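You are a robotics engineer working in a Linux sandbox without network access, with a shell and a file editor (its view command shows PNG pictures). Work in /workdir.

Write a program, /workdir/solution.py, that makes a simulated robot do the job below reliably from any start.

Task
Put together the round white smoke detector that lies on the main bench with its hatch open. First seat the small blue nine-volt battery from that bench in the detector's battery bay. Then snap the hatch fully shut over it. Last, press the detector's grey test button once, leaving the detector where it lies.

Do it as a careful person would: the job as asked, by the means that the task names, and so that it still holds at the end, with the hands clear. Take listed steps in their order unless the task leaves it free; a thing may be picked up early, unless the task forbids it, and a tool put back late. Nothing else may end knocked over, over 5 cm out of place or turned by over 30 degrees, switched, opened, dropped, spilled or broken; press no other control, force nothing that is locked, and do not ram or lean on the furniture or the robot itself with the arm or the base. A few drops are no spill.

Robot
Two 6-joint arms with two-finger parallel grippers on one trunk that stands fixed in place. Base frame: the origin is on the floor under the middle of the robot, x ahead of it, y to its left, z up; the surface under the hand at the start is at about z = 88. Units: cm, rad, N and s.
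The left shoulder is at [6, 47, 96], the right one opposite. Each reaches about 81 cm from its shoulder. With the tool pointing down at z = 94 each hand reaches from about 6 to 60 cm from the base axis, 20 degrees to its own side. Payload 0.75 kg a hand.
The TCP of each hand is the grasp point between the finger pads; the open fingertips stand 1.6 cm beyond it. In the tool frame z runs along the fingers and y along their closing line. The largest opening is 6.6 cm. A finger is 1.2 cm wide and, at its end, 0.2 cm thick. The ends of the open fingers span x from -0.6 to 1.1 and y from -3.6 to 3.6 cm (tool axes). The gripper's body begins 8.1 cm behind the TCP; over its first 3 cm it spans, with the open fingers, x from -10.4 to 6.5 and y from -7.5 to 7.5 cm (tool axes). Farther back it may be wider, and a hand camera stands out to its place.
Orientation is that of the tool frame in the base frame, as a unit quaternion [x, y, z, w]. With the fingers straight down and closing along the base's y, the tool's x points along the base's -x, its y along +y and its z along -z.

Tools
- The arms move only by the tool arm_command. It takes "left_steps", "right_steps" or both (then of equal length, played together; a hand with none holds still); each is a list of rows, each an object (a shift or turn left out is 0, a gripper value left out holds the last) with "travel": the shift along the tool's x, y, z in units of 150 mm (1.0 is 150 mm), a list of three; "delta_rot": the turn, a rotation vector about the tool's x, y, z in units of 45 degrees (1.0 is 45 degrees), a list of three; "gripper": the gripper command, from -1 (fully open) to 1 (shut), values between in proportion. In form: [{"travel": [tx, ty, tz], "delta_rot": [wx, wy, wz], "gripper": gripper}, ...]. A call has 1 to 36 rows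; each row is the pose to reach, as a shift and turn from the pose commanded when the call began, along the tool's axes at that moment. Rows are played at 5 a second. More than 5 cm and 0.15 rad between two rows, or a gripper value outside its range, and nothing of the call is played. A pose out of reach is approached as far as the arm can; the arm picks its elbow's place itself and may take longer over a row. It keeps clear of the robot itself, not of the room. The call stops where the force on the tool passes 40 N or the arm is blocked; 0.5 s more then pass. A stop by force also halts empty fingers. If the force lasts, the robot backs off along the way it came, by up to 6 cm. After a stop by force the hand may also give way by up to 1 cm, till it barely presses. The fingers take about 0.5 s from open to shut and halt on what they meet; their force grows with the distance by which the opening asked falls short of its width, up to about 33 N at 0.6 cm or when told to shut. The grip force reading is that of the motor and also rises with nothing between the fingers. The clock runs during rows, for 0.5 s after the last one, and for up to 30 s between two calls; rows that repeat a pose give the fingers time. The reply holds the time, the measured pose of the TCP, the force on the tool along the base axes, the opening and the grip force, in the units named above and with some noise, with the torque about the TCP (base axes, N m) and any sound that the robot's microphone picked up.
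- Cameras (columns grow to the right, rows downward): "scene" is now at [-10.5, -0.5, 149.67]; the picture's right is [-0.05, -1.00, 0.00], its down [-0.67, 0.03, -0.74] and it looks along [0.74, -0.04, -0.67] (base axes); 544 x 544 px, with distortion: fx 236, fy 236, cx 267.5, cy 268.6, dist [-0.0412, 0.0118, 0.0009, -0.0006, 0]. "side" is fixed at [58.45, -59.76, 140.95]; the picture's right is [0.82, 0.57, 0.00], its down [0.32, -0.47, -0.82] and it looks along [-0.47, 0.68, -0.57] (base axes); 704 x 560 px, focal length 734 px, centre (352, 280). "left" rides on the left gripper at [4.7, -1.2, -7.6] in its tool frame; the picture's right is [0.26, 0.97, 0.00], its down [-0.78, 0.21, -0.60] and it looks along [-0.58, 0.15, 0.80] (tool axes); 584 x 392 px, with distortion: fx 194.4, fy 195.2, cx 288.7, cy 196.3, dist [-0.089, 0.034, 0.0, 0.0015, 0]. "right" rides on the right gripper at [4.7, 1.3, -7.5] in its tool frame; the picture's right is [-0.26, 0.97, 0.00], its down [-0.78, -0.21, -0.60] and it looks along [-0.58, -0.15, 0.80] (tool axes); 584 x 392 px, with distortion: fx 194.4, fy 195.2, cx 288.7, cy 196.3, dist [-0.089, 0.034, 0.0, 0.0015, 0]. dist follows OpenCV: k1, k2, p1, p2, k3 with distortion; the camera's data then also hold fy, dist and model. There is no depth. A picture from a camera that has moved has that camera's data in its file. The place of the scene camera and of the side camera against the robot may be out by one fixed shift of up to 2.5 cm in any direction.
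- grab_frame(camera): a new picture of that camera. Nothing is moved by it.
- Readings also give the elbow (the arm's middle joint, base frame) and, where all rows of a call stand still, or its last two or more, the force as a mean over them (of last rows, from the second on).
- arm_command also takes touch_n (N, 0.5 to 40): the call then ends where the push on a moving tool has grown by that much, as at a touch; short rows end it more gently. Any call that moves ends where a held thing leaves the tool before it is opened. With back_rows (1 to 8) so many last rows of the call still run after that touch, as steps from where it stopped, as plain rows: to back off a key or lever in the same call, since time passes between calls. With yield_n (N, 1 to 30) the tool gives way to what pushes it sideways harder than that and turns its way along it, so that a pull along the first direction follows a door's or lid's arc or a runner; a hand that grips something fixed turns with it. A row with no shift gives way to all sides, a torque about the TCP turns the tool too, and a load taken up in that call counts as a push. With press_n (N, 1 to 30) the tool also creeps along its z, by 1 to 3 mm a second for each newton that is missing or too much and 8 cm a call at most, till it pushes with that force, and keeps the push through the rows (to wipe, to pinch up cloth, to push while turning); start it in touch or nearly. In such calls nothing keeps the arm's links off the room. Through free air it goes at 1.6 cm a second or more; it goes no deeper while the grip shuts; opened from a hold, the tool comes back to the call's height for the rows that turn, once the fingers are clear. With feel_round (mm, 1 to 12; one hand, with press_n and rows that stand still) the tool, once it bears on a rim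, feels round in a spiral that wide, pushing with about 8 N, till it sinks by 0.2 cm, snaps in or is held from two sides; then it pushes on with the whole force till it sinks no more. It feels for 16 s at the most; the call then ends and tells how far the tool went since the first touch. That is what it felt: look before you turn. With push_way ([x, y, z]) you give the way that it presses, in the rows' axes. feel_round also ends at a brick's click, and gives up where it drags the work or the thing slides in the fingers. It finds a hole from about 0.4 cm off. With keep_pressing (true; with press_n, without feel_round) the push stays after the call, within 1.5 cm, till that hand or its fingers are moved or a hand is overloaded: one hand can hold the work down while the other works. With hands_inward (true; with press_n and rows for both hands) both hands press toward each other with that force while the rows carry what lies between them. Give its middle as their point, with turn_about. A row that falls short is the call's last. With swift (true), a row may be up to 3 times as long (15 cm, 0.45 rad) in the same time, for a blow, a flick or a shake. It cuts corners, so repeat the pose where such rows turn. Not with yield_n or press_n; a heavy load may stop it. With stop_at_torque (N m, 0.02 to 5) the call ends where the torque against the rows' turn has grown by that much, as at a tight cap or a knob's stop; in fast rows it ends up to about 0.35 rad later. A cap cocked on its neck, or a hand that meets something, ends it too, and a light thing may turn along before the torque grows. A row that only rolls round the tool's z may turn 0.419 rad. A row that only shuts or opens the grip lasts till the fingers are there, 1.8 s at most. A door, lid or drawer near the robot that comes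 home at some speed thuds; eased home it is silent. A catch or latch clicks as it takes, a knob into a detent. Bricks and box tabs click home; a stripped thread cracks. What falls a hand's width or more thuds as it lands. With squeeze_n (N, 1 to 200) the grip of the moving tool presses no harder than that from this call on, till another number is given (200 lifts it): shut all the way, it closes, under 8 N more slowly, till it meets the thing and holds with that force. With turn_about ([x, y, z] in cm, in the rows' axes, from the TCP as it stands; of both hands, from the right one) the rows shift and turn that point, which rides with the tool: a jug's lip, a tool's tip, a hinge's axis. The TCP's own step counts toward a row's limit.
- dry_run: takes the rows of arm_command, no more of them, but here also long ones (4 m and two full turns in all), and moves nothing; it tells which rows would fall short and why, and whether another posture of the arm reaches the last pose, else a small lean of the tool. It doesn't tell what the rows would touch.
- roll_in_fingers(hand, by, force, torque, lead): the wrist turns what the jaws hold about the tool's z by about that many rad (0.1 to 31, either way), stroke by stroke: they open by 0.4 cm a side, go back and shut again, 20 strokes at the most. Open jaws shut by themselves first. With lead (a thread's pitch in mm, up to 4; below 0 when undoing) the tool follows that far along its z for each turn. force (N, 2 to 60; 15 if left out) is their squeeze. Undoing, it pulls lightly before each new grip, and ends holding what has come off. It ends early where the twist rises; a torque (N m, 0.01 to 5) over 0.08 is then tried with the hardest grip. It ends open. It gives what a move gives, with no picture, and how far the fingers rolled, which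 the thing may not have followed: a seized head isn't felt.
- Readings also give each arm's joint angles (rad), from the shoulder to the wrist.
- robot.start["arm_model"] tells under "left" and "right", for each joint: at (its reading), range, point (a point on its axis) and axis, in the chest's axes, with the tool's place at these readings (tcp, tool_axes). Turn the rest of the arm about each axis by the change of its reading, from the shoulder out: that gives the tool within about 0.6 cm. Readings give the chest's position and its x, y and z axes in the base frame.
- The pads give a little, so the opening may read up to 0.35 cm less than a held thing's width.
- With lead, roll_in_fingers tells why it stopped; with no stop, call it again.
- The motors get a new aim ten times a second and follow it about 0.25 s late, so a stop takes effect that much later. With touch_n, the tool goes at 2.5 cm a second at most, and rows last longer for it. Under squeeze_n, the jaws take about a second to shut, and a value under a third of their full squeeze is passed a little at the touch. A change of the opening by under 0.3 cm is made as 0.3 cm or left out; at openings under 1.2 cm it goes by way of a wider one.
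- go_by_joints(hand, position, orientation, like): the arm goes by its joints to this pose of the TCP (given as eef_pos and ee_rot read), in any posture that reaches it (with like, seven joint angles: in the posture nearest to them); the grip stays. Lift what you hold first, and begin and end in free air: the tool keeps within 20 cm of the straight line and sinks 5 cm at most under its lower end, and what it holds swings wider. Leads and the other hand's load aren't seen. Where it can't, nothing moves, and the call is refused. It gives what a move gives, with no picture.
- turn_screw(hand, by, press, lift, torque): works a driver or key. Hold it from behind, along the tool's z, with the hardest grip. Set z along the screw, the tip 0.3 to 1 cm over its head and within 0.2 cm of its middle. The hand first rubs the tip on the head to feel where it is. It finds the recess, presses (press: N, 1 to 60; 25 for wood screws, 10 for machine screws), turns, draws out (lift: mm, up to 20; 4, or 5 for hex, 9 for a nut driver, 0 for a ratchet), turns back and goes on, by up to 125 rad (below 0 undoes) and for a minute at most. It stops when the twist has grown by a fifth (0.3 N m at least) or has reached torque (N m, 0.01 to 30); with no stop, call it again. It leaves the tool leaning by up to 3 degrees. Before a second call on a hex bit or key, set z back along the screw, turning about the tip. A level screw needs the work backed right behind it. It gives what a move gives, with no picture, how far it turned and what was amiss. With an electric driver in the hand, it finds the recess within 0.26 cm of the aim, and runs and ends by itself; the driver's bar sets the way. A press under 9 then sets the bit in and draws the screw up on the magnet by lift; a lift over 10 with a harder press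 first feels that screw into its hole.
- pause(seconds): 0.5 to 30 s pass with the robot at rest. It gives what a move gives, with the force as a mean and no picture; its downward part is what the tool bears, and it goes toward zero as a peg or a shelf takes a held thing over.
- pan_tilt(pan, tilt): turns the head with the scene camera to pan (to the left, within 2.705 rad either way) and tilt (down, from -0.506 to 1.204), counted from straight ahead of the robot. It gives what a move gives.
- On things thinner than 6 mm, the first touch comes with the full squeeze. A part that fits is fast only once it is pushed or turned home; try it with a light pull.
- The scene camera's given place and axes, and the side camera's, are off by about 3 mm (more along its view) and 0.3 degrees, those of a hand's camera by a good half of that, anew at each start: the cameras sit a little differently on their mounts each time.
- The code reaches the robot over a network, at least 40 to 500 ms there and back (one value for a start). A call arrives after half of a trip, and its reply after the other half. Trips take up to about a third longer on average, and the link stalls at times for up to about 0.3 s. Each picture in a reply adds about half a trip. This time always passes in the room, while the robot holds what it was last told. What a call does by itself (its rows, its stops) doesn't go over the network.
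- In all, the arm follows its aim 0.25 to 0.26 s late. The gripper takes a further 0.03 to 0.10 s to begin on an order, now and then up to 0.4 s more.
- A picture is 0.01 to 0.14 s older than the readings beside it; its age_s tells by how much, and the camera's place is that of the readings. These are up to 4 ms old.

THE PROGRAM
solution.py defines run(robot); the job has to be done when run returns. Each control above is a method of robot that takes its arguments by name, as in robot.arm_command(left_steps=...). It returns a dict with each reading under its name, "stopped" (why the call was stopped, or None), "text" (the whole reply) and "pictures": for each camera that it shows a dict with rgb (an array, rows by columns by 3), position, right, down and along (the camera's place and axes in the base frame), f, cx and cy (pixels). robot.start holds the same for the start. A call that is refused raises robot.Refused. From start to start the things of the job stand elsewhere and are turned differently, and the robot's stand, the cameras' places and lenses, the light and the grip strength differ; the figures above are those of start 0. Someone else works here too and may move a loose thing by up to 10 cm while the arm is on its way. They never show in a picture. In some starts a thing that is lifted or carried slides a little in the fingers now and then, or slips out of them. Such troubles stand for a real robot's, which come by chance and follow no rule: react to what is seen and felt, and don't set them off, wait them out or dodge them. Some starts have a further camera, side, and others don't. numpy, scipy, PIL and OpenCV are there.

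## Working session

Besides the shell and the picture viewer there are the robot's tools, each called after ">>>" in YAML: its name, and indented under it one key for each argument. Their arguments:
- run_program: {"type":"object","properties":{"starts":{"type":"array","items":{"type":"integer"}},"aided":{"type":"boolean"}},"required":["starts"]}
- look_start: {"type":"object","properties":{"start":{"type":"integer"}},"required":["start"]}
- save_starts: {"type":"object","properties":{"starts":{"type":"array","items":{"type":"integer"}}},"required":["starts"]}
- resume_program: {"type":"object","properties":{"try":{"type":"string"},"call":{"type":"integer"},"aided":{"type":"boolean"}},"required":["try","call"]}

Start 0 reads:
clock: 0.0
left_eef_pos: [27.24, 9.92, 108.31]
left_ee_rot: [0.0, 1.0, 0.005, -0.003]
left_ft_force: [0.2, 0.4, -0.4]
left_ft_torque: [0.04, 0.02, 0.01]
left_finger_gap: 6.6
left_gripper_force: 0.2
left_joint angles: [1.051, 0.257, 0.0, 1.155, 0.002, 1.742, 1.049]
left_elbow: [12.6, 35.41, 123.52]
right_eef_pos: [34.42, -23.72, 108.42]
right_ee_rot: [-0.002, 1.0, -0.003, -0.003]
right_ft_force: [-0.8, -1.0, -1.5]
right_ft_torque: [0.03, -0.04, -0.01]
right_finger_gap: 6.6
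right_gripper_force: 0.0
right_joint angles: [0.686, 0.037, 0.0, 1.445, 0.0, 1.669, 0.682]
right_elbow: [11.49, -42.5, 125.8]
chest position: [-0.0, 0.01, 96.0]
chest axes: [[1.0, 0.0, 0.0], [0.0, 1.0, 0.0], [0.0, 0.0, 1.0]]
head pan, tilt: [-0.049, 0.733]
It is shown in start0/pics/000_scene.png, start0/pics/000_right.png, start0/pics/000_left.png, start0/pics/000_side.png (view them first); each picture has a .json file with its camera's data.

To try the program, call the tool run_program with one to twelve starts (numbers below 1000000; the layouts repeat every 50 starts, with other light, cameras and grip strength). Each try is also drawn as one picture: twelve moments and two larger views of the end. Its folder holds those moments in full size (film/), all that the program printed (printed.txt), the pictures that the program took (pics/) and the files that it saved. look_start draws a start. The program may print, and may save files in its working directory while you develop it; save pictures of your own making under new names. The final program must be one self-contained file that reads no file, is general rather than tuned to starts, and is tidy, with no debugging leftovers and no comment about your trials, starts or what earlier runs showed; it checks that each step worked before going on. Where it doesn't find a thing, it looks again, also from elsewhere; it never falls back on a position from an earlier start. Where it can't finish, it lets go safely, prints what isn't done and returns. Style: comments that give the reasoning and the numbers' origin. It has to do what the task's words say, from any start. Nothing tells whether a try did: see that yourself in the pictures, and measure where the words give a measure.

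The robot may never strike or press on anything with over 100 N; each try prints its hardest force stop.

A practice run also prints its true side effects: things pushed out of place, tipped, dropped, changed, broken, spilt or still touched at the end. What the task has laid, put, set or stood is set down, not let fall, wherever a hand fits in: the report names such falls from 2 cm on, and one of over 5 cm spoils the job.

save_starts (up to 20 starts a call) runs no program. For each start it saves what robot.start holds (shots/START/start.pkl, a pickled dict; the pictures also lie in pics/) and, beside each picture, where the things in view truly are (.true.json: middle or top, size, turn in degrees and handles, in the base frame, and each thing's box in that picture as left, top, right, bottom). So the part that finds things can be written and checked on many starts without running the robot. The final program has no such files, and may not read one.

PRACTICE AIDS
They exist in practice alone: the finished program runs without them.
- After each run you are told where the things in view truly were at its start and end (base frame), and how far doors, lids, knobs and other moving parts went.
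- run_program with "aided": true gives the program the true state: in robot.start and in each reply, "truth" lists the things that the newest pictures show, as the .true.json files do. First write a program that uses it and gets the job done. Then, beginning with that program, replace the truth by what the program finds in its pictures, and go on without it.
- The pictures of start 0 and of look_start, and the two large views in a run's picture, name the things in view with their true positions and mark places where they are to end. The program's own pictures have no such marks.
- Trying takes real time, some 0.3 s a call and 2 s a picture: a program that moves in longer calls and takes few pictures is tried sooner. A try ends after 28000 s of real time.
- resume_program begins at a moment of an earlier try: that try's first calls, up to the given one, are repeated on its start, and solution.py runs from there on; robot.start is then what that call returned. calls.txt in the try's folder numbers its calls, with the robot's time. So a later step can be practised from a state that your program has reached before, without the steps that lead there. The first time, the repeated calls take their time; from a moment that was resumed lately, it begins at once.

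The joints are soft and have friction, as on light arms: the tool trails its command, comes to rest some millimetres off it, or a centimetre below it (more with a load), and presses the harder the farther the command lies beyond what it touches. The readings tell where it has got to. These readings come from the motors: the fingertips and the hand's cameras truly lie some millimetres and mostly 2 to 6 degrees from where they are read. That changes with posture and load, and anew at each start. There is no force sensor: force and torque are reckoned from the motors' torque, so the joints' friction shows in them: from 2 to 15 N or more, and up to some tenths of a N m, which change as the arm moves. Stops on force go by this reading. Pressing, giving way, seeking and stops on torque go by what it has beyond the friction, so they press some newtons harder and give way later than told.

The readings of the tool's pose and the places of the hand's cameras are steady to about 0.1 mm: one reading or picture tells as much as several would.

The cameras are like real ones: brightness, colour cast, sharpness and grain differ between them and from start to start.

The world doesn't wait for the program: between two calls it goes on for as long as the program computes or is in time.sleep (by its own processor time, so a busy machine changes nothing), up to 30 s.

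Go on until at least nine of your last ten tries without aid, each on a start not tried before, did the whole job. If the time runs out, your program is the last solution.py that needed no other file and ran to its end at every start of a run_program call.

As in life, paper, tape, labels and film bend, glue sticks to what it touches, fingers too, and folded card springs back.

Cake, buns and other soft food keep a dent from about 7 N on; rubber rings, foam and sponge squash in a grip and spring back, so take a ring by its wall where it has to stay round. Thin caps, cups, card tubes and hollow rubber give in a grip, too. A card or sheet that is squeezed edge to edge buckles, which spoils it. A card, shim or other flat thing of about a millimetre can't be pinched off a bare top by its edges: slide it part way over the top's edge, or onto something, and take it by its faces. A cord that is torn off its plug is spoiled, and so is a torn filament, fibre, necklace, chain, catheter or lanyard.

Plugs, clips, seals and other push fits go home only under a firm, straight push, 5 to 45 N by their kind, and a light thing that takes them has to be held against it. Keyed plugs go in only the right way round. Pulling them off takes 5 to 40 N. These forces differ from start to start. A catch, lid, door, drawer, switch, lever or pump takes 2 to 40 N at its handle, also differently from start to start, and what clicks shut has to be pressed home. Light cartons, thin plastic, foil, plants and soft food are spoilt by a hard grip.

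```bash
cd /workdir; ls -laR . | head -50; cat start0/pics/*.json; nproc; free -g; python3 -V; pip list 2>/dev/null | head -60
```

```text
.:
total 16
drwxr-xr-x  4 agent agent 4096 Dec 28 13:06 .
drwxr-xr-x 22 root  root  4096 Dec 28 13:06 ..
drwxr-xr-x  2 agent agent 4096 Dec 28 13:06 pics
drwxr-xr-x  3 agent agent 4096 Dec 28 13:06 start0

./pics:
total 8
drwxr-xr-x 2 agent agent 4096 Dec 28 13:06 .
drwxr-xr-x 4 agent agent 4096 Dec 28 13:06 ..

./start0:
total 12
drwxr-xr-x 3 agent agent 4096 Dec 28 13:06 .
drwxr-xr-x 4 agent agent 4096 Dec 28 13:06 ..
drwxr-xr-x 2 agent agent 4096 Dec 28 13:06 pics

./start0/pics:
total 1624
drwxr-xr-x 2 agent agent   4096 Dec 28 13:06 .
drwxr-xr-x 3 agent agent   4096 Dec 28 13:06 ..
-rw-r--r-- 1 agent agent    266 Jan  1  1970 000_left.json
-rw-r--r-- 1 agent agent 326405 Jan  1  1970 000_left.png
-rw-r--r-- 1 agent agent    272 Jan  1  1970 000_right.json
-rw-r--r-- 1 agent agent 311256 Jan  1  1970 000_right.png
-rw-r--r-- 1 agent agent    274 Jan  1  1970 000_scene.json
-rw-r--r-- 1 agent agent 409662 Jan  1  1970 000_scene.png
-rw-r--r-- 1 agent agent    196 Jan  1  1970 000_side.json
-rw-r--r-- 1 agent agent 585719 Jan  1  1970 000_side.png
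{"position": [22.49, 8.51, 115.94], "right": [-0.2556, 0.9668, 0.0108], "down": [0.7801, 0.1995, 0.5931], "along": [0.5711, 0.16, -0.8051], "f": 194.4, "cx": 288.7, "cy": 196.3, "fy": 195.2, "dist": [-0.089, 0.034, 0.0, 0.0015, 0], "model": "radial", "age_s": 0.051}{"position": [29.83, -22.48, 115.94], "right": [0.2534, 0.9673, -0.0085], "down": [0.7806, -0.1993, 0.5924], "along": [0.5714, -0.1567, -0.8056], "f": 194.4, "cx": 288.7, "cy": 196.3, "fy": 195.2, "dist": [-0.089, 0.034, 0.0, 0.0015, 0], "model": "radial", "age_s": 0.055}{"position": [-10.5, -0.5, 149.67], "right": [-0.0482, -0.9988, 0.0], "down": [-0.668, 0.0322, -0.7435], "along": [0.7426, -0.0358, -0.6688], "f": 236.0, "cx": 267.5, "cy": 268.6, "fy": 236.0, "dist": [-0.0412, 0.0118, 0.0009, -0.0006, 0], "model": "radial", "age_s": 0.048}{"position": [58.45, -59.76, 140.95], "right": [0.8228, 0.5684, 0.0], "down": [0.3221, -0.4663, -0.8239], "along": [-0.4683, 0.6779, -0.5668], "f": 733.8, "cx": 352.0, "cy": 280.0, "age_s": 0.077}2
               total        used        free      shared  buff/cache   available
Mem:               3           0           3           0           0           3
Swap:              0           0           0
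Python 3.13.15
```

View /workdir/start0/pics/000_scene.png

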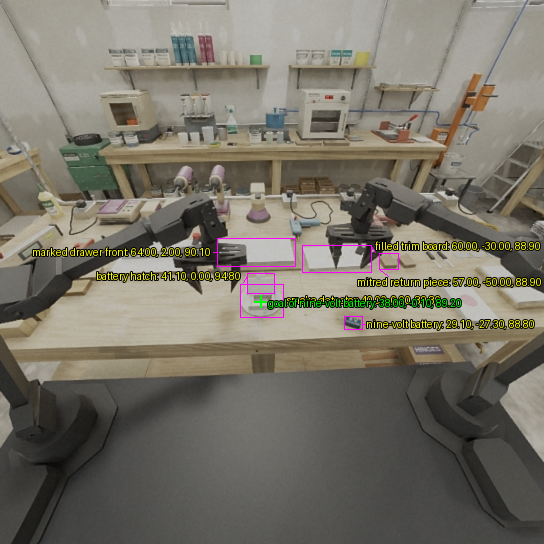

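View /workdir/start0/pics/000_right.png

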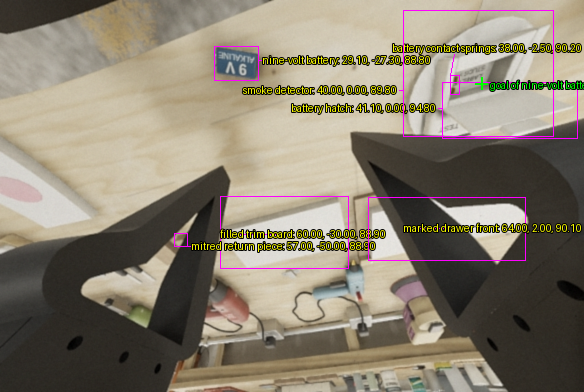

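View /workdir/start0/pics/000_left.png

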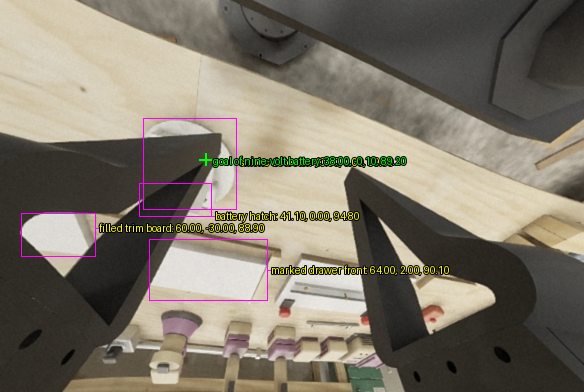

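View /workdir/start0/pics/000_side.png

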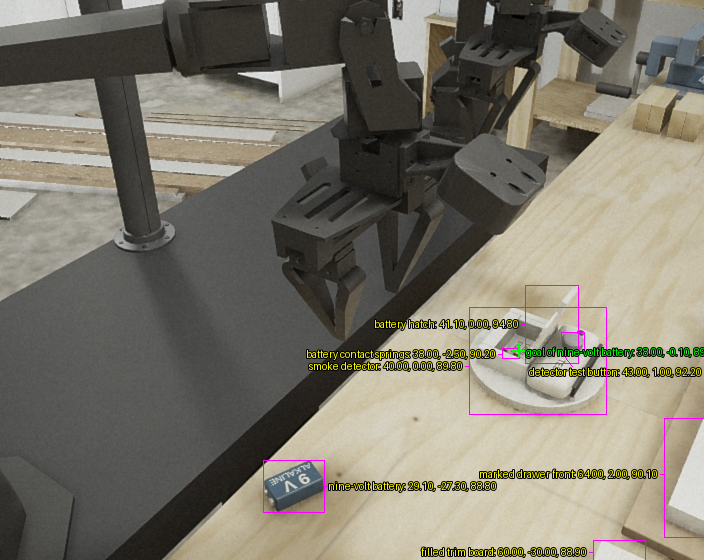

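>>> save_starts:
  starts: [0,1,2,3,4,5,6,7,8,9,10,11,12,13,14,15,16,17,18,19]

```text
shots/0: start.pkl, pics/000_scene.true.json, pics/000_right.true.json, pics/000_left.true.json, pics/000_side.true.json
shots/1: start.pkl, pics/000_scene.true.json, pics/000_right.true.json, pics/000_left.true.json, pics/000_side.true.json
shots/2: start.pkl, pics/000_scene.true.json, pics/000_right.true.json, pics/000_left.true.json, pics/000_side.true.json
shots/3: start.pkl, pics/000_scene.true.json, pics/000_right.true.json, pics/000_left.true.json, pics/000_side.true.json
shots/4: start.pkl, pics/000_scene.true.json, pics/000_right.true.json, pics/000_left.true.json, pics/000_side.true.json
shots/5: start.pkl, pics/000_scene.true.json, pics/000_right.true.json, pics/000_left.true.json, pics/000_side.true.json
shots/6: start.pkl, pics/000_scene.true.json, pics/000_right.true.json, pics/000_left.true.json, pics/000_side.true.json
shots/7: start.pkl, pics/000_scene.true.json, pics/000_right.true.json, pics/000_left.true.json, pics/000_side.true.json
shots/8: start.pkl, pics/000_scene.true.json, pics/000_right.true.json, pics/000_left.true.json, pics/000_side.true.json
shots/9: start.pkl, pics/000_scene.true.json, pics/000_right.true.json, pics/000_left.true.json, pics/000_side.true.json
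shots/10: start.pkl, pics/000_scene.true.json, pics/000_right.true.json, pics/000_left.true.json, pics/000_side.true.json
shots/11: start.pkl, pics/000_scene.true.json, pics/000_right.true.json, pics/000_left.true.json, pics/000_side.true.json
shots/12: start.pkl, pics/000_scene.true.json, pics/000_right.true.json, pics/000_left.true.json, pics/000_side.true.json
shots/13: start.pkl, pics/000_scene.true.json, pics/000_right.true.json, pics/000_left.true.json, pics/000_side.true.json
shots/14: start.pkl, pics/000_scene.true.json, pics/000_right.true.json, pics/000_left.true.json, pics/000_side.true.json
shots/15: start.pkl, pics/000_scene.true.json, pics/000_right.true.json, pics/000_left.true.json, pics/000_side.true.json
shots/16: start.pkl, pics/000_scene.true.json, pics/000_right.true.json, pics/000_left.true.json, pics/000_side.true.json
shots/17: start.pkl, pics/000_scene.true.json, pics/000_right.true.json, pics/000_left.true.json, pics/000_side.true.json
shots/18: start.pkl, pics/000_scene.true.json, pics/000_right.true.json, pics/000_left.true.json, pics/000_side.true.json
shots/19: start.pkl, pics/000_scene.true.json, pics/000_right.true.json, pics/000_left.true.json, pics/000_side.true.json
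```

```bash
cd /workdir; python3 -c "
import numpy, scipy, PIL, cv2
print(numpy.__version__, scipy.__version__, PIL.__version__, cv2.__version__)
"; python3 -c "import matplotlib" ; python3 -c "import torch"; python3 -c "import sklearn"; which gcc g++; ls shots shots/0 shots/0/*
```

```text
2.3.5 1.16.1 12.3.0 4.12.0
shots/0/start.pkl

shots:
0
1
10
11
12
13
14
15
16
17
18
19
2
3
4
5
6
7
8
9

shots/0:
pics
start.pkl

shots/0/pics:
000_left.json
000_left.png
000_left.true.json
000_right.json
000_right.png
000_right.true.json
000_scene.json
000_scene.png
000_scene.true.json
000_side.json
000_side.png
000_side.true.jsonTraceback (most recent call last):
  File "<string>", line 1, in <module>
    import matplotlib
ModuleNotFoundError: No module named 'matplotlib'
Traceback (most recent call last):
  File "<string>", line 1, in <module>
    import torch
ModuleNotFoundError: No module named 'torch'
Traceback (most recent call last):
  File "<string>", line 1, in <module>
    import sklearn
ModuleNotFoundError: No module named 'sklearn'
which: no gcc in (/usr/local/sbin:/usr/local/bin:/usr/sbin:/usr/bin:/sbin:/bin)
which: no g++ in (/usr/local/sbin:/usr/local/bin:/usr/sbin:/usr/bin:/sbin:/bin)
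```

```bash
cd /workdir; cat shots/0/pics/000_side.true.json; echo; cat shots/0/pics/000_scene.true.json; echo; python3 -c "
import pickle, numpy as np
d=pickle.load(open('shots/0/start.pkl','rb'))
for k,v in d.items():
    if k=='pictures':
        for c,p in v.items():
            print(c,{a:(b if a!='rgb' else b.shape) for a,b in p.items()})
    else: print(k, ':', v)
"
```

```text
{"time_s": 0.0, "things": [{"name": "nine-volt battery", "centre": [29.1, -27.3, 88.8], "size": [4.8, 2.6, 1.7], "yaw": -115.0, "tilt": 0, "foot_top_z": [88.0, 89.7], "box": [263, 460, 324, 512]}, {"name": "detector battery bay", "top": [38.0, -0.1, 89.2], "size": [5.3, 3.0], "yaw": -90.0}, {"name": "battery hatch", "centre": [41.1, 0.0, 94.8], "handles": [[42.0, 0.0, 97.7]], "moves": "turns", "axis": [0.0, 1.0, 0.0], "pivot": [40.3, 0.0, 91.7], "now": 105.0, "shut_open": [0.0, 105.0], "box": [525, 285, 578, 363]}, {"name": "detector test button", "centre": [43.0, 1.0, 92.2], "handles": [[43.0, 1.0, 92.7]], "moves": "slides", "axis": [0.0, 0.0, -1.0], "now": -0.0, "shut_open": [0.0, 0.4], "box": [561, 332, 584, 352]}, {"name": "battery contact springs", "centre": [38.0, -2.5, 90.2], "moves": "slides", "axis": [0.0, -1.0, 0.0], "now": -0.0, "shut_open": [0.0, 0.5], "box": [502, 348, 519, 358]}, {"name": "smoke detector", "centre": [40.0, 0.0, 89.8], "size": [14.0, 14.0, 3.6], "yaw": -90.0, "tilt": 0, "foot_top_z": [88.0, 91.6], "box": [469, 307, 606, 414]}, {"name": "filled trim board", "centre": [60.0, -30.0, 88.9], "size": [24.0, 13.0, 1.8], "yaw": -88.0, "tilt": 0, "foot_top_z": [88.0, 89.8], "box": [593, 540, 645, 560]}, {"name": "mitred return piece", "centre": [57.0, -50.0, 88.9], "size": [5.0, 7.0, 1.8], "yaw": -90.0, "tilt": 0, "foot_top_z": [88.0, 89.8]}, {"name": "marked drawer front",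 "centre": [64.0, 2.0, 90.1], "size": [30.0, 15.0, 1.8], "yaw": -90.0, "tilt": 0, "foot_top_z": [89.2, 91.0], "box": [664, 418, 704, 537]}]}
{"time_s": 0.0, "things": [{"name": "nine-volt battery", "centre": [29.1, -27.3, 88.8], "size": [4.8, 2.6, 1.7], "yaw": -115.0, "tilt": 0, "foot_top_z": [88.0, 89.7], "box": [344, 316, 362, 329]}, {"name": "detector battery bay", "top": [38.0, -0.1, 89.2], "size": [5.3, 3.0], "yaw": -90.0}, {"name": "battery hatch", "centre": [41.1, 0.0, 94.8], "handles": [[42.0, 0.0, 97.7]], "moves": "turns", "axis": [0.0, 1.0, 0.0], "pivot": [40.3, 0.0, 91.7], "now": 105.0, "shut_open": [0.0, 105.0], "box": [247, 273, 274, 293]}, {"name": "detector test button", "centre": [43.0, 1.0, 92.2], "handles": [[43.0, 1.0, 92.7]], "moves": "slides", "axis": [0.0, 0.0, -1.0], "now": -0.0, "shut_open": [0.0, 0.4]}, {"name": "battery contact springs", "centre": [38.0, -2.5, 90.2], "moves": "slides", "axis": [0.0, -1.0, 0.0], "now": -0.0, "shut_open": [0.0, 0.5]}, {"name": "smoke detector", "centre": [40.0, 0.0, 89.8], "size": [14.0, 14.0, 3.6], "yaw": -90.0, "tilt": 0, "foot_top_z": [88.0, 91.6], "box": [240, 284, 283, 317]}, {"name": "filled trim board", "centre": [60.0, -30.0, 88.9], "size": [24.0, 13.0, 1.8], "yaw": -88.0, "tilt": 0, "foot_top_z": [88.0, 89.8], "box": [302, 245, 371, 272]}, {"name": "mitred return piece", "centre": [57.0, -50.0, 88.9], "size": [5.0, 7.0, 1.8], "yaw": -90.0, "tilt": 0, "foot_top_z": [88.0, 89.8], "box": [379, 253, 398, 269]}, {"name": "marked drawer front", "centre": [64.0, 2.0, 90.1], "size": [30.0, 15.0, 1.8], "yaw": -90.0, "tilt": 0, "foot_top_z": [89.2, 91.0], "box": [217, 238, 295, 266]}]}
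stopped : None
text : clock: 0.0
left_eef_pos: [27.24, 9.92, 108.31]
left_ee_rot: [0.0, 1.0, 0.005, -0.003]
left_ft_force: [0.2, 0.4, -0.4]
left_ft_torque: [0.04, 0.02, 0.01]
left_finger_gap: 6.6
left_gripper_force: 0.2
left_joint angles: [1.051, 0.257, 0.0, 1.155, 0.002, 1.742, 1.049]
left_elbow: [12.6, 35.41, 123.52]
right_eef_pos: [34.42, -23.72, 108.42]
right_ee_rot: [-0.002, 1.0, -0.003, -0.003]
right_ft_force: [-0.8, -1.0, -1.5]
right_ft_torque: [0.03, -0.04, -0.01]
right_finger_gap: 6.6
right_gripper_force: 0.0
right_joint angles: [0.686, 0.037, 0.0, 1.445, 0.0, 1.669, 0.682]
right_elbow: [11.49, -42.5, 125.8]
chest position: [-0.0, 0.01, 96.0]
chest axes: [[1.0, 0.0, 0.0], [0.0, 1.0, 0.0], [0.0, 0.0, 1.0]]
head pan, tilt: [-0.049, 0.733]
clock : 0.0
left_eef_pos : [27.24, 9.92, 108.31]
left_ee_rot : [0.0, 1.0, 0.005, -0.003]
left_ft_force : [0.2, 0.4, -0.4]
left_ft_torque : [0.04, 0.02, 0.01]
left_finger_gap : 6.6
left_gripper_force : 0.2
left_joint angles : [1.051, 0.257, 0.0, 1.155, 0.002, 1.742, 1.049]
left_elbow : [12.6, 35.41, 123.52]
right_eef_pos : [34.42, -23.72, 108.42]
right_ee_rot : [-0.002, 1.0, -0.003, -0.003]
right_ft_force : [-0.8, -1.0, -1.5]
right_ft_torque : [0.03, -0.04, -0.01]
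right_finger_gap : 6.6
right_gripper_force : 0.0
right_joint angles : [0.686, 0.037, 0.0, 1.445, 0.0, 1.669, 0.682]
right_elbow : [11.49, -42.5, 125.8]
chest position : [-0.0, 0.01, 96.0]
chest axes : [[1.0, 0.0, 0.0], [0.0, 1.0, 0.0], [0.0, 0.0, 1.0]]
head pan, tilt : [-0.049, 0.733]
scene {'position': array([-10.5 ,  -0.5 , 149.67]), 'right': array([-0.0482, -0.9988,  0.    ]), 'down': array([-0.668 ,  0.0322, -0.7435]), 'along': array([ 0.7426, -0.0358, -0.6688]), 'f': 236.0, 'cx': 267.5, 'cy': 268.6, 'fy': 236.0, 'dist': array([-0.0412,  0.0118,  0.0009, -0.0006,  0.    ]), 'model': 'radial', 'age_s': 0.048, 'rgb': (544, 544, 3)}
right {'position': array([ 29.83, -22.48, 115.94]), 'right': array([ 0.2534,  0.9673, -0.0085]), 'down': array([ 0.7806, -0.1993,  0.5924]), 'along': array([ 0.5714, -0.1567, -0.8056]), 'f': 194.4, 'cx': 288.7, 'cy': 196.3, 'fy': 195.2, 'dist': array([-0.089 ,  0.034 ,  0.    ,  0.0015,  0.    ]), 'model': 'radial', 'age_s': 0.055, 'rgb': (392, 584, 3)}
left {'position': array([ 22.49,   8.51, 115.94]), 'right': array([-0.2556,  0.9668,  0.0108]), 'down': array([0.7801, 0.1995, 0.5931]), 'along': array([ 0.5711,  0.16  , -0.8051]), 'f': 194.4, 'cx': 288.7, 'cy': 196.3, 'fy': 195.2, 'dist': array([-0.089 ,  0.034 ,  0.    ,  0.0015,  0.    ]), 'model': 'radial', 'age_s': 0.051, 'rgb': (392, 584, 3)}
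side {'position': array([ 58.45, -59.76, 140.95]), 'right': array([0.8228, 0.5684, 0.    ]), 'down': array([ 0.3221, -0.4663, -0.8239]), 'along': array([-0.4683,  0.6779, -0.5668]), 'f': 733.8, 'cx': 352.0, 'cy': 280.0, 'age_s': 0.077, 'rgb': (560, 704, 3)}
arm_model : {'left': {'at': [1.04999, 0.25604, 0.0, 1.15541, 0.00157, 1.74254, 1.04877], 'range': [[-3.05433, 3.05433], [-1.81514, 1.22173], [0.0, 0.0], [0.03491, 3.10669], [-3.05433, 3.05433], [-1.8326, 2.19911], [-3.05433, 3.05433]], 'point': [[6.0, 47.0, -4.8], [6.0, 47.0, 0.0], [6.0, 47.0, 0.0], [12.65, 35.41, 27.51], [22.47, 18.29, 30.69], [27.39, 9.72, 32.28], [27.31, 9.83, 21.8]], 'axis': [[0.0, 0.0, -1.0], [0.8674, 0.4977, 0.0], [0.0, 0.0, 0.0], [0.8674, 0.4977, 0.0], [-0.4913, 0.8564, -0.1587], [0.8675, 0.4974, -0.0015], [0.0074, -0.01, 0.9999]], 'slides': [False, False, False, False, False, False, False], 'tcp': [27.25, 9.92, 12.3], 'tool_axes': [[-1.0, 0.0006, 0.0066], [0.0006, 1.0, 0.01], [-0.0066, 0.01, -0.9999]]}, 'right': {'at': [0.68626, 0.03648, 0.0, 1.44566, -0.00017, 1.66923, 0.6826], 'range': [[-3.05433, 3.05433], [-1.81514, 1.22173], [0.0, 0.0], [0.03491, 3.10669], [-3.05433, 3.05433], [-1.8326, 2.19911], [-3.05433, 3.05433]], 'point': [[6.0, -47.0, -4.81], [6.0, -47.0, 0.0], [6.0, -47.0, 0.0], [11.45, -42.53, 29.76], [26.86, -29.91, 31.53], [34.57, -23.6, 32.42], [34.49, -23.67, 21.94]], 'axis': [[0.0, 0.0, 1.0], [-0.6337, 0.7736, 0.0], [0.0, 0.0, 0.0], [-0.6337, 0.7736, 0.0], [0.7706, 0.6312, 0.0885], [-0.6337, 0.7736, -0.0002], [-0.0075, -0.0064, -1.0]], 'slides': [False, False, False, False, False, False, False], 'tcp': [34.43, -23.73, 12.44], 'tool_axes': [[-1.0, -0.0028, 0.0067], [-0.0029, 1.0, -0.0063], [-0.0067, -0.0064, -1.0]]}}
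```

>>> save_starts:
  starts: [20,21,22,23,24,25,26,27,28,29,30,31,32,33,34,35,36,37,38,39]

```text
shots/20: start.pkl, pics/000_scene.true.json, pics/000_right.true.json, pics/000_left.true.json, pics/000_side.true.json
shots/21: start.pkl, pics/000_scene.true.json, pics/000_right.true.json, pics/000_left.true.json, pics/000_side.true.json
shots/22: start.pkl, pics/000_scene.true.json, pics/000_right.true.json, pics/000_left.true.json, pics/000_side.true.json
shots/23: start.pkl, pics/000_scene.true.json, pics/000_right.true.json, pics/000_left.true.json, pics/000_side.true.json
shots/24: start.pkl, pics/000_scene.true.json, pics/000_right.true.json, pics/000_left.true.json, pics/000_side.true.json
shots/25: start.pkl, pics/000_scene.true.json, pics/000_right.true.json, pics/000_left.true.json, pics/000_side.true.json
shots/26: start.pkl, pics/000_scene.true.json, pics/000_right.true.json, pics/000_left.true.json, pics/000_side.true.json
shots/27: start.pkl, pics/000_scene.true.json, pics/000_right.true.json, pics/000_left.true.json, pics/000_side.true.json
shots/28: start.pkl, pics/000_scene.true.json, pics/000_right.true.json, pics/000_left.true.json, pics/000_side.true.json
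shots/29: start.pkl, pics/000_scene.true.json, pics/000_right.true.json, pics/000_left.true.json, pics/000_side.true.json
shots/30: start.pkl, pics/000_scene.true.json, pics/000_right.true.json, pics/000_left.true.json, pics/000_side.true.json
shots/31: start.pkl, pics/000_scene.true.json, pics/000_right.true.json, pics/000_left.true.json, pics/000_side.true.json
shots/32: start.pkl, pics/000_scene.true.json, pics/000_right.true.json, pics/000_left.true.json, pics/000_side.true.json
shots/33: start.pkl, pics/000_scene.true.json, pics/000_right.true.json, pics/000_left.true.json, pics/000_side.true.json
shots/34: start.pkl, pics/000_scene.true.json, pics/000_right.true.json, pics/000_left.true.json, pics/000_side.true.json
shots/35: start.pkl, pics/000_scene.true.json, pics/000_right.true.json, pics/000_left.true.json, pics/000_side.true.json
shots/36: start.pkl, pics/000_scene.true.json, pics/000_right.true.json, pics/000_left.true.json, pics/000_side.true.json
shots/37: start.pkl, pics/000_scene.true.json, pics/000_right.true.json, pics/000_left.true.json, pics/000_side.true.json
shots/38: start.pkl, pics/000_scene.true.json, pics/000_right.true.json, pics/000_left.true.json, pics/000_side.true.json
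shots/39: start.pkl, pics/000_scene.true.json, pics/000_right.true.json, pics/000_left.true.json, pics/000_side.true.json
```

```bash
cd /workdir; mkdir -p dev; cat > dev/summ.py <<'E'
import pickle, json, glob, os, numpy as np
for s in range(40):
    d=pickle.load(open(f'shots/{s}/start.pkl','rb'))
    T={}
    for f in glob.glob(f'shots/{s}/pics/*.true.json'):
        for t in json.load(open(f))['things']: T[t['name']]=t
    b=T.get('nine-volt battery'); de=T.get('smoke detector'); bay=T.get('detector battery bay'); h=T.get('battery hatch'); bt=T.get('detector test button'); sp=T.get('battery contact springs')
    print(s, list(d['pictures'].keys())[3:], 'bat',b and (b['centre'],b['yaw'],b['size'],b['tilt']),'det',de and (de['centre'],de['yaw'],de['size']),'hatch',h and h['now'], 'L',d['left_eef_pos'],'R',d['right_eef_pos'], d['head pan, tilt'])
    if de:
        a=np.radians(de['yaw']); R=np.array([[np.cos(a),np.sin(a),0],[-np.sin(a),np.cos(a),0],[0,0,1]])
        c=np.array(de['centre']); c[2]=de['foot_top_z'][0]
        f=lambda p: np.round(R@(np.array(p)-c),1).tolist()
        print('     bay',f(bay['top']),bay['size'],'pivot',f(h['pivot']),'hand',f(h['handles'][0]),'btn',bt and f(bt['handles'][0]),'spr',sp and f(sp['centre']), [k for k in T if k not in ('nine-volt battery','smoke detector','detector battery bay','battery hatch','detector test button','battery contact springs')])
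E
python3 dev/summ.py
```

```text
0 ['side'] bat ([29.1, -27.3, 88.8], -115.0, [4.8, 2.6, 1.7], 0) det ([40.0, 0.0, 89.8], -90.0, [14.0, 14.0, 3.6]) hatch 105.0 L [27.24, 9.92, 108.31] R [34.42, -23.72, 108.42] [-0.049, 0.733]
     bay [0.1, -2.0, 1.2] [5.3, 3.0] pivot [0.0, 0.3, 3.7] hand [0.0, 2.0, 9.7] btn [-1.0, 3.0, 4.7] spr [2.5, -2.0, 2.2] ['filled trim board', 'mitred return piece', 'marked drawer front']
1 ['side'] bat ([40.6, -30.7, 88.8], 88.0, [4.8, 2.6, 1.7], 0) det ([45.0, 0.0, 89.8], -90.0, [14.0, 14.0, 3.6]) hatch 105.0 L [27.64, 8.74, 108.29] R [26.3, -12.28, 108.42] [-0.278, 0.782]
     bay [0.1, -2.0, 1.2] [5.3, 3.0] pivot [0.0, 0.3, 3.7] hand [0.0, 2.0, 9.7] btn [-1.0, 3.0, 4.7] spr [2.5, -2.0, 2.2] []
2 ['side'] bat ([46.6, -29.9, 88.8], 50.0, [4.8, 2.6, 1.7], 0) det ([40.0, 0.0, 89.8], -90.0, [14.0, 14.0, 3.6]) hatch 105.0 L [28.43, 5.93, 108.31] R [25.97, -12.88, 112.74] [-0.241, 0.656]
     bay [0.1, -2.0, 1.2] [5.3, 3.0] pivot [0.0, 0.3, 3.7] hand [0.0, 2.0, 9.7] btn [-1.0, 3.0, 4.7] spr None ['marked drawer front', 'filled trim board']
3 ['side'] bat ([41.9, -18.9, 88.8], 9.0, [4.8, 2.6, 1.7], 0) det ([40.0, 5.0, 89.8], -90.0, [14.0, 14.0, 3.6]) hatch 105.0 L [26.14, 12.62, 108.41] R [27.52, -9.2, 108.35] [0.131, 0.843]
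     bay [0.1, -2.0, 1.2] [5.3, 3.0] pivot [0.0, 0.3, 3.7] hand [0.0, 2.0, 9.7] btn [-1.0, 3.0, 4.7] spr [2.5, -2.0, 2.2] ['filled trim board', 'marked drawer front']
4 ['side'] bat ([36.5, -20.7, 88.8], -95.0, [4.8, 2.6, 1.7], 0) det ([35.0, 5.0, 89.8], -90.0, [14.0, 14.0, 3.6]) hatch 105.0 L [26.54, 11.83, 112.06] R [27.51, -9.26, 108.35] [0.003, 1.023]
     bay [0.1, -2.0, 1.2] [5.3, 3.0] pivot [0.0, 0.3, 3.7] hand [0.0, 2.0, 9.7] btn [-1.0, 3.0, 4.7] spr [2.5, -2.0, 2.2] ['filled trim board', 'marked drawer front']
5 ['side'] bat ([44.6, -1.1, 88.8], 18.0, [4.8, 2.6, 1.7], 0) det ([40.0, 10.0, 89.8], -90.0, [14.0, 14.0, 3.6]) hatch 105.0 L [30.32, 18.34, 110.73] R [28.71, -4.25, 108.24] [0.253, 0.798]
     bay [0.1, -2.0, 1.2] [5.3, 3.0] pivot [0.0, 0.3, 3.7] hand [0.0, 2.0, 9.7] btn [-1.0, 3.0, 4.7] spr [2.5, -2.0, 2.2] ['marked drawer front', 'filled trim board']
6 ['side'] bat ([29.5, -13.4, 88.8], -63.0, [4.8, 2.6, 1.7], 0) det ([40.0, 15.0, 89.8], -90.0, [14.0, 14.0, 3.6]) hatch 105.0 L [30.87, 28.24, 116.22] R [30.05, -46.99, 115.8] [0.183, 0.862]
     bay [0.1, -2.0, 1.2] [5.3, 3.0] pivot [0.0, 0.3, 3.7] hand [0.0, 2.0, 9.7] btn [-1.0, 3.0, 4.7] spr [2.5, -2.0, 2.2] ['freshly filled sample board', 'mitred return piece', 'sleeved cable splice', 'glued casing on backer', 'marked drawer front']
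7 ['side'] bat ([46.9, -12.6, 88.8], 93.0, [4.8, 2.6, 1.7], 0) det ([45.0, 5.0, 89.8], -90.0, [14.0, 14.0, 3.6]) hatch 105.0 L [27.14, 10.26, 108.32] R [27.1, -10.33, 108.35] [-0.243, 0.958]
     bay [0.1, -2.0, 1.2] [5.3, 3.0] pivot [0.0, 0.3, 3.7] hand [0.0, 2.0, 9.7] btn [-1.0, 3.0, 4.7] spr [2.5, -2.0, 2.2] ['filled trim board']
8 ['side'] bat ([29.4, -15.3, 88.8], -53.0, [4.8, 2.6, 1.7], 0) det ([40.0, 0.0, 89.8], -90.0, [14.0, 14.0, 3.6]) hatch 105.0 L [26.75, 11.32, 108.37] R [26.74, -11.28, 108.39] [0.065, 0.717]
     bay [0.1, -2.0, 1.2] [5.3, 3.0] pivot [0.0, 0.3, 3.7] hand [0.0, 2.0, 9.7] btn [-1.0, 3.0, 4.7] spr [2.5, -2.0, 2.2] ['marked drawer front', 'filled trim board']
9 ['side'] bat ([36.7, -14.5, 88.8], 29.0, [4.8, 2.6, 1.7], 0) det ([45.0, 5.0, 89.8], -90.0, [14.0, 14.0, 3.6]) hatch 105.0 L [31.52, 16.16, 112.1] R [26.61, -11.64, 108.3] [-0.178, 0.897]
     bay [0.1, -2.0, 1.2] [5.3, 3.0] pivot [0.0, 0.3, 3.7] hand [0.0, 2.0, 9.7] btn [-1.0, 3.0, 4.7] spr [2.5, -2.0, 2.2] ['marked drawer front', 'filled trim board']
10 ['side'] bat ([38.6, -11.6, 88.8], -110.0, [4.8, 2.6, 1.7], 0) det ([40.0, 0.0, 89.8], -90.0, [14.0, 14.0, 3.6]) hatch 105.0 L [28.03, 7.5, 108.29] R [27.29, -9.95, 108.29] [-0.325, 0.791]
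     bay [0.1, -2.0, 1.2] [5.3, 3.0] pivot [0.0, 0.3, 3.7] hand [0.0, 2.0, 9.7] btn [-1.0, 3.0, 4.7] spr [2.5, -2.0, 2.2] ['marked drawer front', 'filled trim board']
11 ['side'] bat ([43.6, -9.5, 88.8], 99.0, [4.8, 2.6, 1.7], 0) det ([35.0, 10.0, 89.8], -90.0, [14.0, 14.0, 3.6]) hatch 105.0 L [33.52, 25.11, 108.42] R [28.4, -6.04, 108.27] [0.134, 0.993]
     bay [0.1, -2.0, 1.2] [5.3, 3.0] pivot [0.0, 0.3, 3.7] hand [0.0, 2.0, 9.7] btn [-1.0, 3.0, 4.7] spr [2.5, -2.0, 2.2] ['marked drawer front', 'filled trim board', 'middle runner screw']
12 ['side'] bat ([38.2, -22.2, 88.8], 38.0, [4.8, 2.6, 1.7], 0) det ([35.0, 0.0, 89.8], -90.0, [14.0, 14.0, 3.6]) hatch 105.0 L [26.98, 10.66, 110.53] R [26.35, -12.1, 108.38] [-0.363, 0.73]
     bay [0.1, -2.0, 1.2] [5.3, 3.0] pivot [0.0, 0.3, 3.7] hand [0.0, 2.0, 9.7] btn [-1.0, 3.0, 4.7] spr [2.5, -2.0, 2.2] ['marked drawer front', 'filled trim board', 'right runner screw']
13 ['side'] bat ([43.9, -23.8, 88.8], 177.0, [4.8, 2.6, 1.7], 0) det ([40.0, 0.0, 89.8], -90.0, [14.0, 14.0, 3.6]) hatch 105.0 L [27.48, 9.29, 108.26] R [29.89, -19.07, 108.36] [-0.012, 0.972]
     bay [0.1, -2.0, 1.2] [5.3, 3.0] pivot [0.0, 0.3, 3.7] hand [0.0, 2.0, 9.7] btn [-1.0, 3.0, 4.7] spr [2.5, -2.0, 2.2] ['filled trim board', 'marked drawer front']
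14 ['side'] bat ([34.3, -13.9, 88.8], -110.0, [4.8, 2.6, 1.7], 0) det ([40.0, 10.0, 89.8], -90.0, [14.0, 14.0, 3.6]) hatch 105.0 L [30.08, 18.75, 111.21] R [27.97, -7.54, 108.24] [0.045, 0.965]
     bay [0.1, -2.0, 1.2] [5.3, 3.0] pivot [0.0, 0.3, 3.7] hand [0.0, 2.0, 9.7] btn [-1.0, 3.0, 4.7] spr [2.5, -2.0, 2.2] ['filled trim board', 'marked drawer front']
15 ['side'] bat ([29.8, -12.6, 88.8], -53.0, [4.8, 2.6, 1.7], 0) det ([40.0, 0.0, 89.8], -90.0, [14.0, 14.0, 3.6]) hatch 105.0 L [27.98, 7.7, 108.24] R [31.5, -16.16, 108.34] [0.075, 0.846]
     bay [0.1, -2.0, 1.2] [5.3, 3.0] pivot [0.0, 0.3, 3.7] hand [0.0, 2.0, 9.7] btn [-1.0, 3.0, 4.7] spr [2.5, -2.0, 2.2] ['filled trim board', 'marked drawer front']
16 ['side'] bat ([32.5, -5.7, 88.8], -174.0, [4.8, 2.6, 1.7], 0) det ([45.0, 5.0, 89.8], -90.0, [14.0, 14.0, 3.6]) hatch 105.0 L [30.7, 17.8, 108.41] R [27.15, -10.27, 108.29] [-0.127, 0.761]
     bay [0.1, -2.0, 1.2] [5.3, 3.0] pivot [0.0, 0.3, 3.7] hand [0.0, 2.0, 9.7] btn [-1.0, 3.0, 4.7] spr [2.5, -2.0, 2.2] ['marked drawer front']
17 ['side'] bat ([41.7, -15.4, 88.8], -32.0, [4.8, 2.6, 1.7], 0) det ([40.0, 15.0, 89.8], -90.0, [14.0, 14.0, 3.6]) hatch 105.0 L [31.14, 28.01, 115.08] R [28.79, -3.57, 108.19] [0.051, 0.787]
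     bay [0.1, -2.0, 1.2] [5.3, 3.0] pivot [0.0, 0.3, 3.7] hand [0.0, 2.0, 9.7] btn [-1.0, 3.0, 4.7] spr [2.5, -2.0, 2.2] ['filled trim board', 'marked drawer front']
18 ['side'] bat ([35.0, -15.4, 88.8], -18.0, [4.8, 2.6, 1.7], 0) det ([40.0, 5.0, 89.8], -90.0, [14.0, 14.0, 3.6]) hatch 105.0 L [31.07, 17.11, 108.47] R [26.3, -12.26, 108.33] [-0.012, 1.028]
     bay [0.1, -2.0, 1.2] [5.3, 3.0] pivot [0.0, 0.3, 3.7] hand [0.0, 2.0, 9.7] btn [-1.0, 3.0, 4.7] spr [2.5, -2.0, 2.2] ['marked drawer front', 'filled trim board']
19 ['side'] bat ([36.7, -7.2, 88.8], 77.0, [4.8, 2.6, 1.7], 0) det ([40.0, 10.0, 89.8], -90.0, [14.0, 14.0, 3.6]) hatch 105.0 L [30.39, 18.28, 108.43] R [27.7, -8.71, 111.21] [-0.052, 1.026]
     bay [0.1, -2.0, 1.2] [5.3, 3.0] pivot [0.0, 0.3, 3.7] hand [0.0, 2.0, 9.7] btn None spr [2.5, -2.0, 2.2] ['marked drawer front', 'filled trim board']
20 ['side'] bat ([37.9, -18.6, 88.8], 51.0, [4.8, 2.6, 1.7], 0) det ([35.0, 0.0, 89.8], -90.0, [14.0, 14.0, 3.6]) hatch 105.0 L [26.88, 11.0, 108.36] R [30.25, -18.51, 108.41] [-0.304, 0.803]
     bay [0.1, -2.0, 1.2] [5.3, 3.0] pivot [0.0, 0.3, 3.7] hand [0.0, 2.0, 9.7] btn [-1.0, 3.0, 4.7] spr [2.5, -2.0, 2.2] ['filled trim board', 'marked drawer front', 'mitred return piece']
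21 ['side'] bat ([32.6, -15.5, 88.8], -4.0, [4.8, 2.6, 1.7], 0) det ([35.0, 5.0, 89.8], -90.0, [14.0, 14.0, 3.6]) hatch 105.0 L [26.8, 11.18, 108.37] R [26.51, -11.75, 111.64] [-0.278, 0.927]
     bay [0.1, -2.0, 1.2] [5.3, 3.0] pivot [0.0, 0.3, 3.7] hand [0.0, 2.0, 9.7] btn [-1.0, 3.0, 4.7] spr [2.5, -2.0, 2.2] ['marked drawer front', 'filled trim board']
22 ['side'] bat ([44.1, -12.6, 88.8], 91.0, [4.8, 2.6, 1.7], 0) det ([45.0, 10.0, 89.8], -90.0, [14.0, 14.0, 3.6]) hatch 105.0 L [35.15, 22.79, 108.42] R [27.69, -8.76, 111.24] [-0.138, 1.026]
     bay [0.1, -2.0, 1.2] [5.3, 3.0] pivot [0.0, 0.3, 3.7] hand [0.0, 2.0, 9.7] btn [-1.0, 3.0, 4.7] spr [2.5, -2.0, 2.2] ['marked drawer front', 'filled trim board']
23 ['side'] bat ([36.9, -11.1, 88.8], 12.0, [4.8, 2.6, 1.7], 0) det ([35.0, 10.0, 89.8], -90.0, [14.0, 14.0, 3.6]) hatch 105.0 L [31.16, 16.93, 108.42] R [28.61, -5.02, 108.21] [0.253, 0.771]
     bay [0.1, -2.0, 1.2] [5.3, 3.0] pivot [0.0, 0.3, 3.7] hand [0.0, 2.0, 9.7] btn [-1.0, 3.0, 4.7] spr [2.5, -2.0, 2.2] ['marked drawer front', 'filled trim board', 'right runner screw']
24 ['side'] bat ([36.0, -10.6, 88.8], -4.0, [4.8, 2.6, 1.7], 0) det ([40.0, 5.0, 89.8], -90.0, [14.0, 14.0, 3.6]) hatch 105.0 L [30.69, 17.85, 112.25] R [26.62, -11.54, 111.18] [0.178, 0.805]
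     bay [0.1, -2.0, 1.2] [5.3, 3.0] pivot [0.0, 0.3, 3.7] hand [0.0, 2.0, 9.7] btn [-1.0, 3.0, 4.7] spr [2.5, -2.0, 2.2] ['marked drawer front', 'filled trim board']
25 ['side'] bat ([42.3, -23.4, 88.8], -110.0, [4.8, 2.6, 1.7], 0) det ([35.0, 5.0, 89.8], -90.0, [14.0, 14.0, 3.6]) hatch 105.0 L [26.78, 11.1, 108.36] R [26.74, -11.43, 111.68] [-0.065, 0.888]
     bay [0.1, -2.0, 1.2] [5.3, 3.0] pivot [0.0, 0.3, 3.7] hand [0.0, 2.0, 9.7] btn [-1.0, 3.0, 4.7] spr [2.5, -2.0, 2.2] ['marked drawer front', 'filled trim board']
26 ['side'] bat ([49.5, -7.0, 88.8], -28.0, [4.8, 2.6, 1.7], 0) det ([45.0, 10.0, 89.8], -90.0, [14.0, 14.0, 3.6]) hatch 105.0 L [28.69, 20.87, 113.53] R [27.78, -8.28, 108.3] [0.243, 0.86]
     bay [0.1, -2.0, 1.2] [5.3, 3.0] pivot [0.0, 0.3, 3.7] hand [0.0, 2.0, 9.7] btn [-1.0, 3.0, 4.7] spr [2.5, -2.0, 2.2] ['filled trim board']
27 ['side'] bat ([34.7, -14.4, 88.8], -137.0, [4.8, 2.6, 1.7], 0) det ([40.0, 10.0, 89.8], -90.0, [14.0, 14.0, 3.6]) hatch 105.0 L [33.61, 24.96, 108.45] R [27.85, -8.1, 108.32] [0.033, 0.96]
     bay [0.1, -2.0, 1.2] [5.3, 3.0] pivot [0.0, 0.3, 3.7] hand [0.0, 2.0, 9.7] btn [-1.0, 3.0, 4.7] spr [2.5, -2.0, 2.2] ['marked drawer front', 'filled trim board']
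28 ['side'] bat ([39.0, -10.3, 88.8], 164.0, [4.8, 2.6, 1.7], 0) det ([35.0, 5.0, 89.8], -90.0, [14.0, 14.0, 3.6]) hatch 105.0 L [30.79, 17.61, 112.12] R [27.29, -9.84, 108.35] [0.103, 1.096]
     bay [0.1, -2.0, 1.2] [5.3, 3.0] pivot [0.0, 0.3, 3.7] hand [0.0, 2.0, 9.7] btn [-1.0, 3.0, 4.7] spr [2.5, -2.0, 2.2] ['marked drawer front', 'filled trim board']
29 ['side'] bat ([33.0, -21.2, 88.8], -110.0, [4.8, 2.6, 1.7], 0) det ([40.0, 5.0, 89.8], -90.0, [14.0, 14.0, 3.6]) hatch 105.0 L [27.05, 10.57, 111.53] R [26.7, -11.31, 108.32] [-0.274, 0.698]
     bay [0.1, -2.0, 1.2] [5.3, 3.0] pivot [0.0, 0.3, 3.7] hand [0.0, 2.0, 9.7] btn [-1.0, 3.0, 4.7] spr [2.5, -2.0, 2.2] ['filled trim board', 'marked drawer front']
30 ['side'] bat ([51.3, -10.6, 88.8], -26.0, [4.8, 2.6, 1.7], 0) det ([45.0, 0.0, 89.8], -90.0, [14.0, 14.0, 3.6]) hatch 105.0 L [26.8, 11.17, 108.35] R [30.9, -17.31, 108.41] [0.042, 0.646]
     bay [0.1, -2.0, 1.2] [5.3, 3.0] pivot [0.0, 0.3, 3.7] hand [0.0, 2.0, 9.7] btn [-1.0, 3.0, 4.7] spr [2.5, -2.0, 2.2] ['filled trim board']
31 ['side'] bat ([36.4, -25.2, 88.8], -125.0, [4.8, 2.6, 1.7], 0) det ([35.0, 5.0, 89.8], -90.0, [14.0, 14.0, 3.6]) hatch 105.0 L [26.76, 11.17, 108.39] R [26.57, -11.67, 108.32] [-0.316, 0.819]
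     bay [0.1, -2.0, 1.2] [5.3, 3.0] pivot [0.0, 0.3, 3.7] hand [0.0, 2.0, 9.7] btn [-1.0, 3.0, 4.7] spr [2.5, -2.0, 2.2] ['marked drawer front', 'filled trim board']
32 ['side'] bat ([26.5, -15.5, 88.8], 63.0, [4.8, 2.6, 1.7], 0) det ([35.0, 5.0, 89.8], -90.0, [14.0, 14.0, 3.6]) hatch 105.0 L [26.53, 11.71, 108.39] R [26.5, -11.81, 108.33] [-0.143, 1.035]
     bay [0.1, -2.0, 1.2] [5.3, 3.0] pivot [0.0, 0.3, 3.7] hand [0.0, 2.0, 9.7] btn [-1.0, 3.0, 4.7] spr [2.5, -2.0, 2.2] ['filled trim board', 'marked drawer front']
33 ['side'] bat ([42.2, -8.0, 88.8], -123.0, [4.8, 2.6, 1.7], 0) det ([45.0, 5.0, 89.8], -90.0, [14.0, 14.0, 3.6]) hatch 105.0 L [26.19, 12.5, 108.32] R [27.59, -8.91, 108.32] [-0.065, 0.941]
     bay [0.1, -2.0, 1.2] [5.3, 3.0] pivot [0.0, 0.3, 3.7] hand [0.0, 2.0, 9.7] btn [-1.0, 3.0, 4.7] spr [2.5, -2.0, 2.2] []
34 ['side'] bat ([37.9, -20.7, 88.8], -132.0, [4.8, 2.6, 1.7], 0) det ([45.0, 10.0, 89.8], -90.0, [14.0, 14.0, 3.6]) hatch 105.0 L [35.13, 22.84, 108.43] R [27.69, -8.63, 108.34] [-0.15, 0.574]
     bay [0.1, -2.0, 1.2] [5.3, 3.0] pivot [0.0, 0.3, 3.7] hand [0.0, 2.0, 9.7] btn [-1.0, 3.0, 4.7] spr [2.5, -2.0, 2.2] ['marked drawer front', 'filled trim board']
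35 ['side'] bat ([43.0, -24.3, 88.8], -96.0, [4.8, 2.6, 1.7], 0) det ([45.0, 0.0, 89.8], -90.0, [14.0, 14.0, 3.6]) hatch 105.0 L [28.11, 7.21, 110.75] R [30.92, -17.33, 108.48] [-0.044, 0.798]
     bay [0.1, -2.0, 1.2] [5.3, 3.0] pivot [0.0, 0.3, 3.7] hand [0.0, 2.0, 9.7] btn [-1.0, 3.0, 4.7] spr [2.5, -2.0, 2.2] ['filled trim board']
36 ['side'] bat ([33.5, -14.2, 88.8], -88.0, [4.8, 2.6, 1.7], 0) det ([40.0, 15.0, 89.8], -90.0, [14.0, 14.0, 3.6]) hatch 105.0 L [36.78, 32.76, 111.56] R [28.96, -1.39, 108.09] [-0.026, 0.866]
     bay [0.1, -2.0, 1.2] [5.3, 3.0] pivot [0.0, 0.3, 3.7] hand [0.0, 2.0, 9.7] btn [-1.0, 3.0, 4.7] spr [2.5, -2.0, 2.2] ['marked drawer front', 'filled trim board', 'middle runner screw']
37 ['side'] bat ([27.0, -17.8, 88.8], -169.0, [4.8, 2.6, 1.7], 0) det ([40.0, 5.0, 89.8], -90.0, [14.0, 14.0, 3.6]) hatch 105.0 L [26.69, 11.34, 108.38] R [27.84, -8.11, 108.31] [0.033, 0.822]
     bay [0.1, -2.0, 1.2] [5.3, 3.0] pivot [0.0, 0.3, 3.7] hand [0.0, 2.0, 9.7] btn [-1.0, 3.0, 4.7] spr [2.5, -2.0, 2.2] ['filled trim board', 'marked drawer front']
38 ['side'] bat ([41.7, -15.5, 88.8], -19.0, [4.8, 2.6, 1.7], 0) det ([35.0, 10.0, 89.8], -90.0, [14.0, 14.0, 3.6]) hatch 105.0 L [29.62, 19.42, 112.48] R [28.24, -6.65, 108.21] [-0.087, 0.918]
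     bay [0.1, -2.0, 1.2] [5.3, 3.0] pivot [0.0, 0.3, 3.7] hand [0.0, 2.0, 9.7] btn [-1.0, 3.0, 4.7] spr [2.5, -2.0, 2.2] ['filled trim board', 'marked drawer front', 'mitred return piece']
39 ['side'] bat ([49.2, -23.9, 88.8], 63.0, [4.8, 2.6, 1.7], 0) det ([45.0, 0.0, 89.8], -90.0, [14.0, 14.0, 3.6]) hatch 105.0 L [26.89, 10.94, 112.0] R [31.05, -17.0, 108.34] [-0.093, 0.798]
     bay [0.1, -2.0, 1.2] [5.3, 3.0] pivot [0.0, 0.3, 3.7] hand [0.0, 2.0, 9.7] btn [-1.0, 3.0, 4.7] spr [2.5, -2.0, 2.2] ['filled trim board']
```

```bash
cd /workdir; cat > dev/crops.py <<'E'
import pickle, json, glob, os, numpy as np, cv2
def crop(s,cam,name,m=20,size=380):
    d=pickle.load(open(f'shots/{s}/start.pkl','rb'))
    T={t['name']:t for t in json.load(open(f'shots/{s}/pics/000_{cam}.true.json'))['things']}
    im=d['pictures'][cam]['rgb']
    if name not in T or 'box' not in T[name]: return np.zeros((size,size,3),np.uint8)
    l,t,r,b=T[name]['box']; cx,cy=(l+r)//2,(t+b)//2; h=max(r-l,b-t)//2+m
    p=cv2.copyMakeBorder(im,300,300,300,300,cv2.BORDER_CONSTANT)
    c=cv2.resize(p[cy-h+300:cy+h+300,cx-h+300:cx+h+300],(size,size),interpolation=cv2.INTER_CUBIC)
    cv2.putText(c,f'{s} {cam}',(5,15),0,0.5,(255,0,0),1)
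    return c
if __name__=='__main__':
    ims=[crop(s,'side','smoke detector') for s in range(12)]
    g=np.vstack([np.hstack(ims[i:i+4]) for i in range(0,12,4)])
    cv2.imwrite('dev/a.png',g[:,:,::-1])
    ims=[crop(s,'right','smoke detector') for s in range(12)]
    g=np.vstack([np.hstack(ims[i:i+4]) for i in range(0,12,4)])
    cv2.imwrite('dev/b.png',g[:,:,::-1])
    ims=[crop(s,'side','nine-volt battery',10,250) for s in range(24)]
    g=np.vstack([np.hstack(ims[i:i+6]) for i in range(0,24,6)])
    cv2.imwrite('dev/c.png',g[:,:,::-1])
E
python3 dev/crops.py
```

```text
(no output)
```

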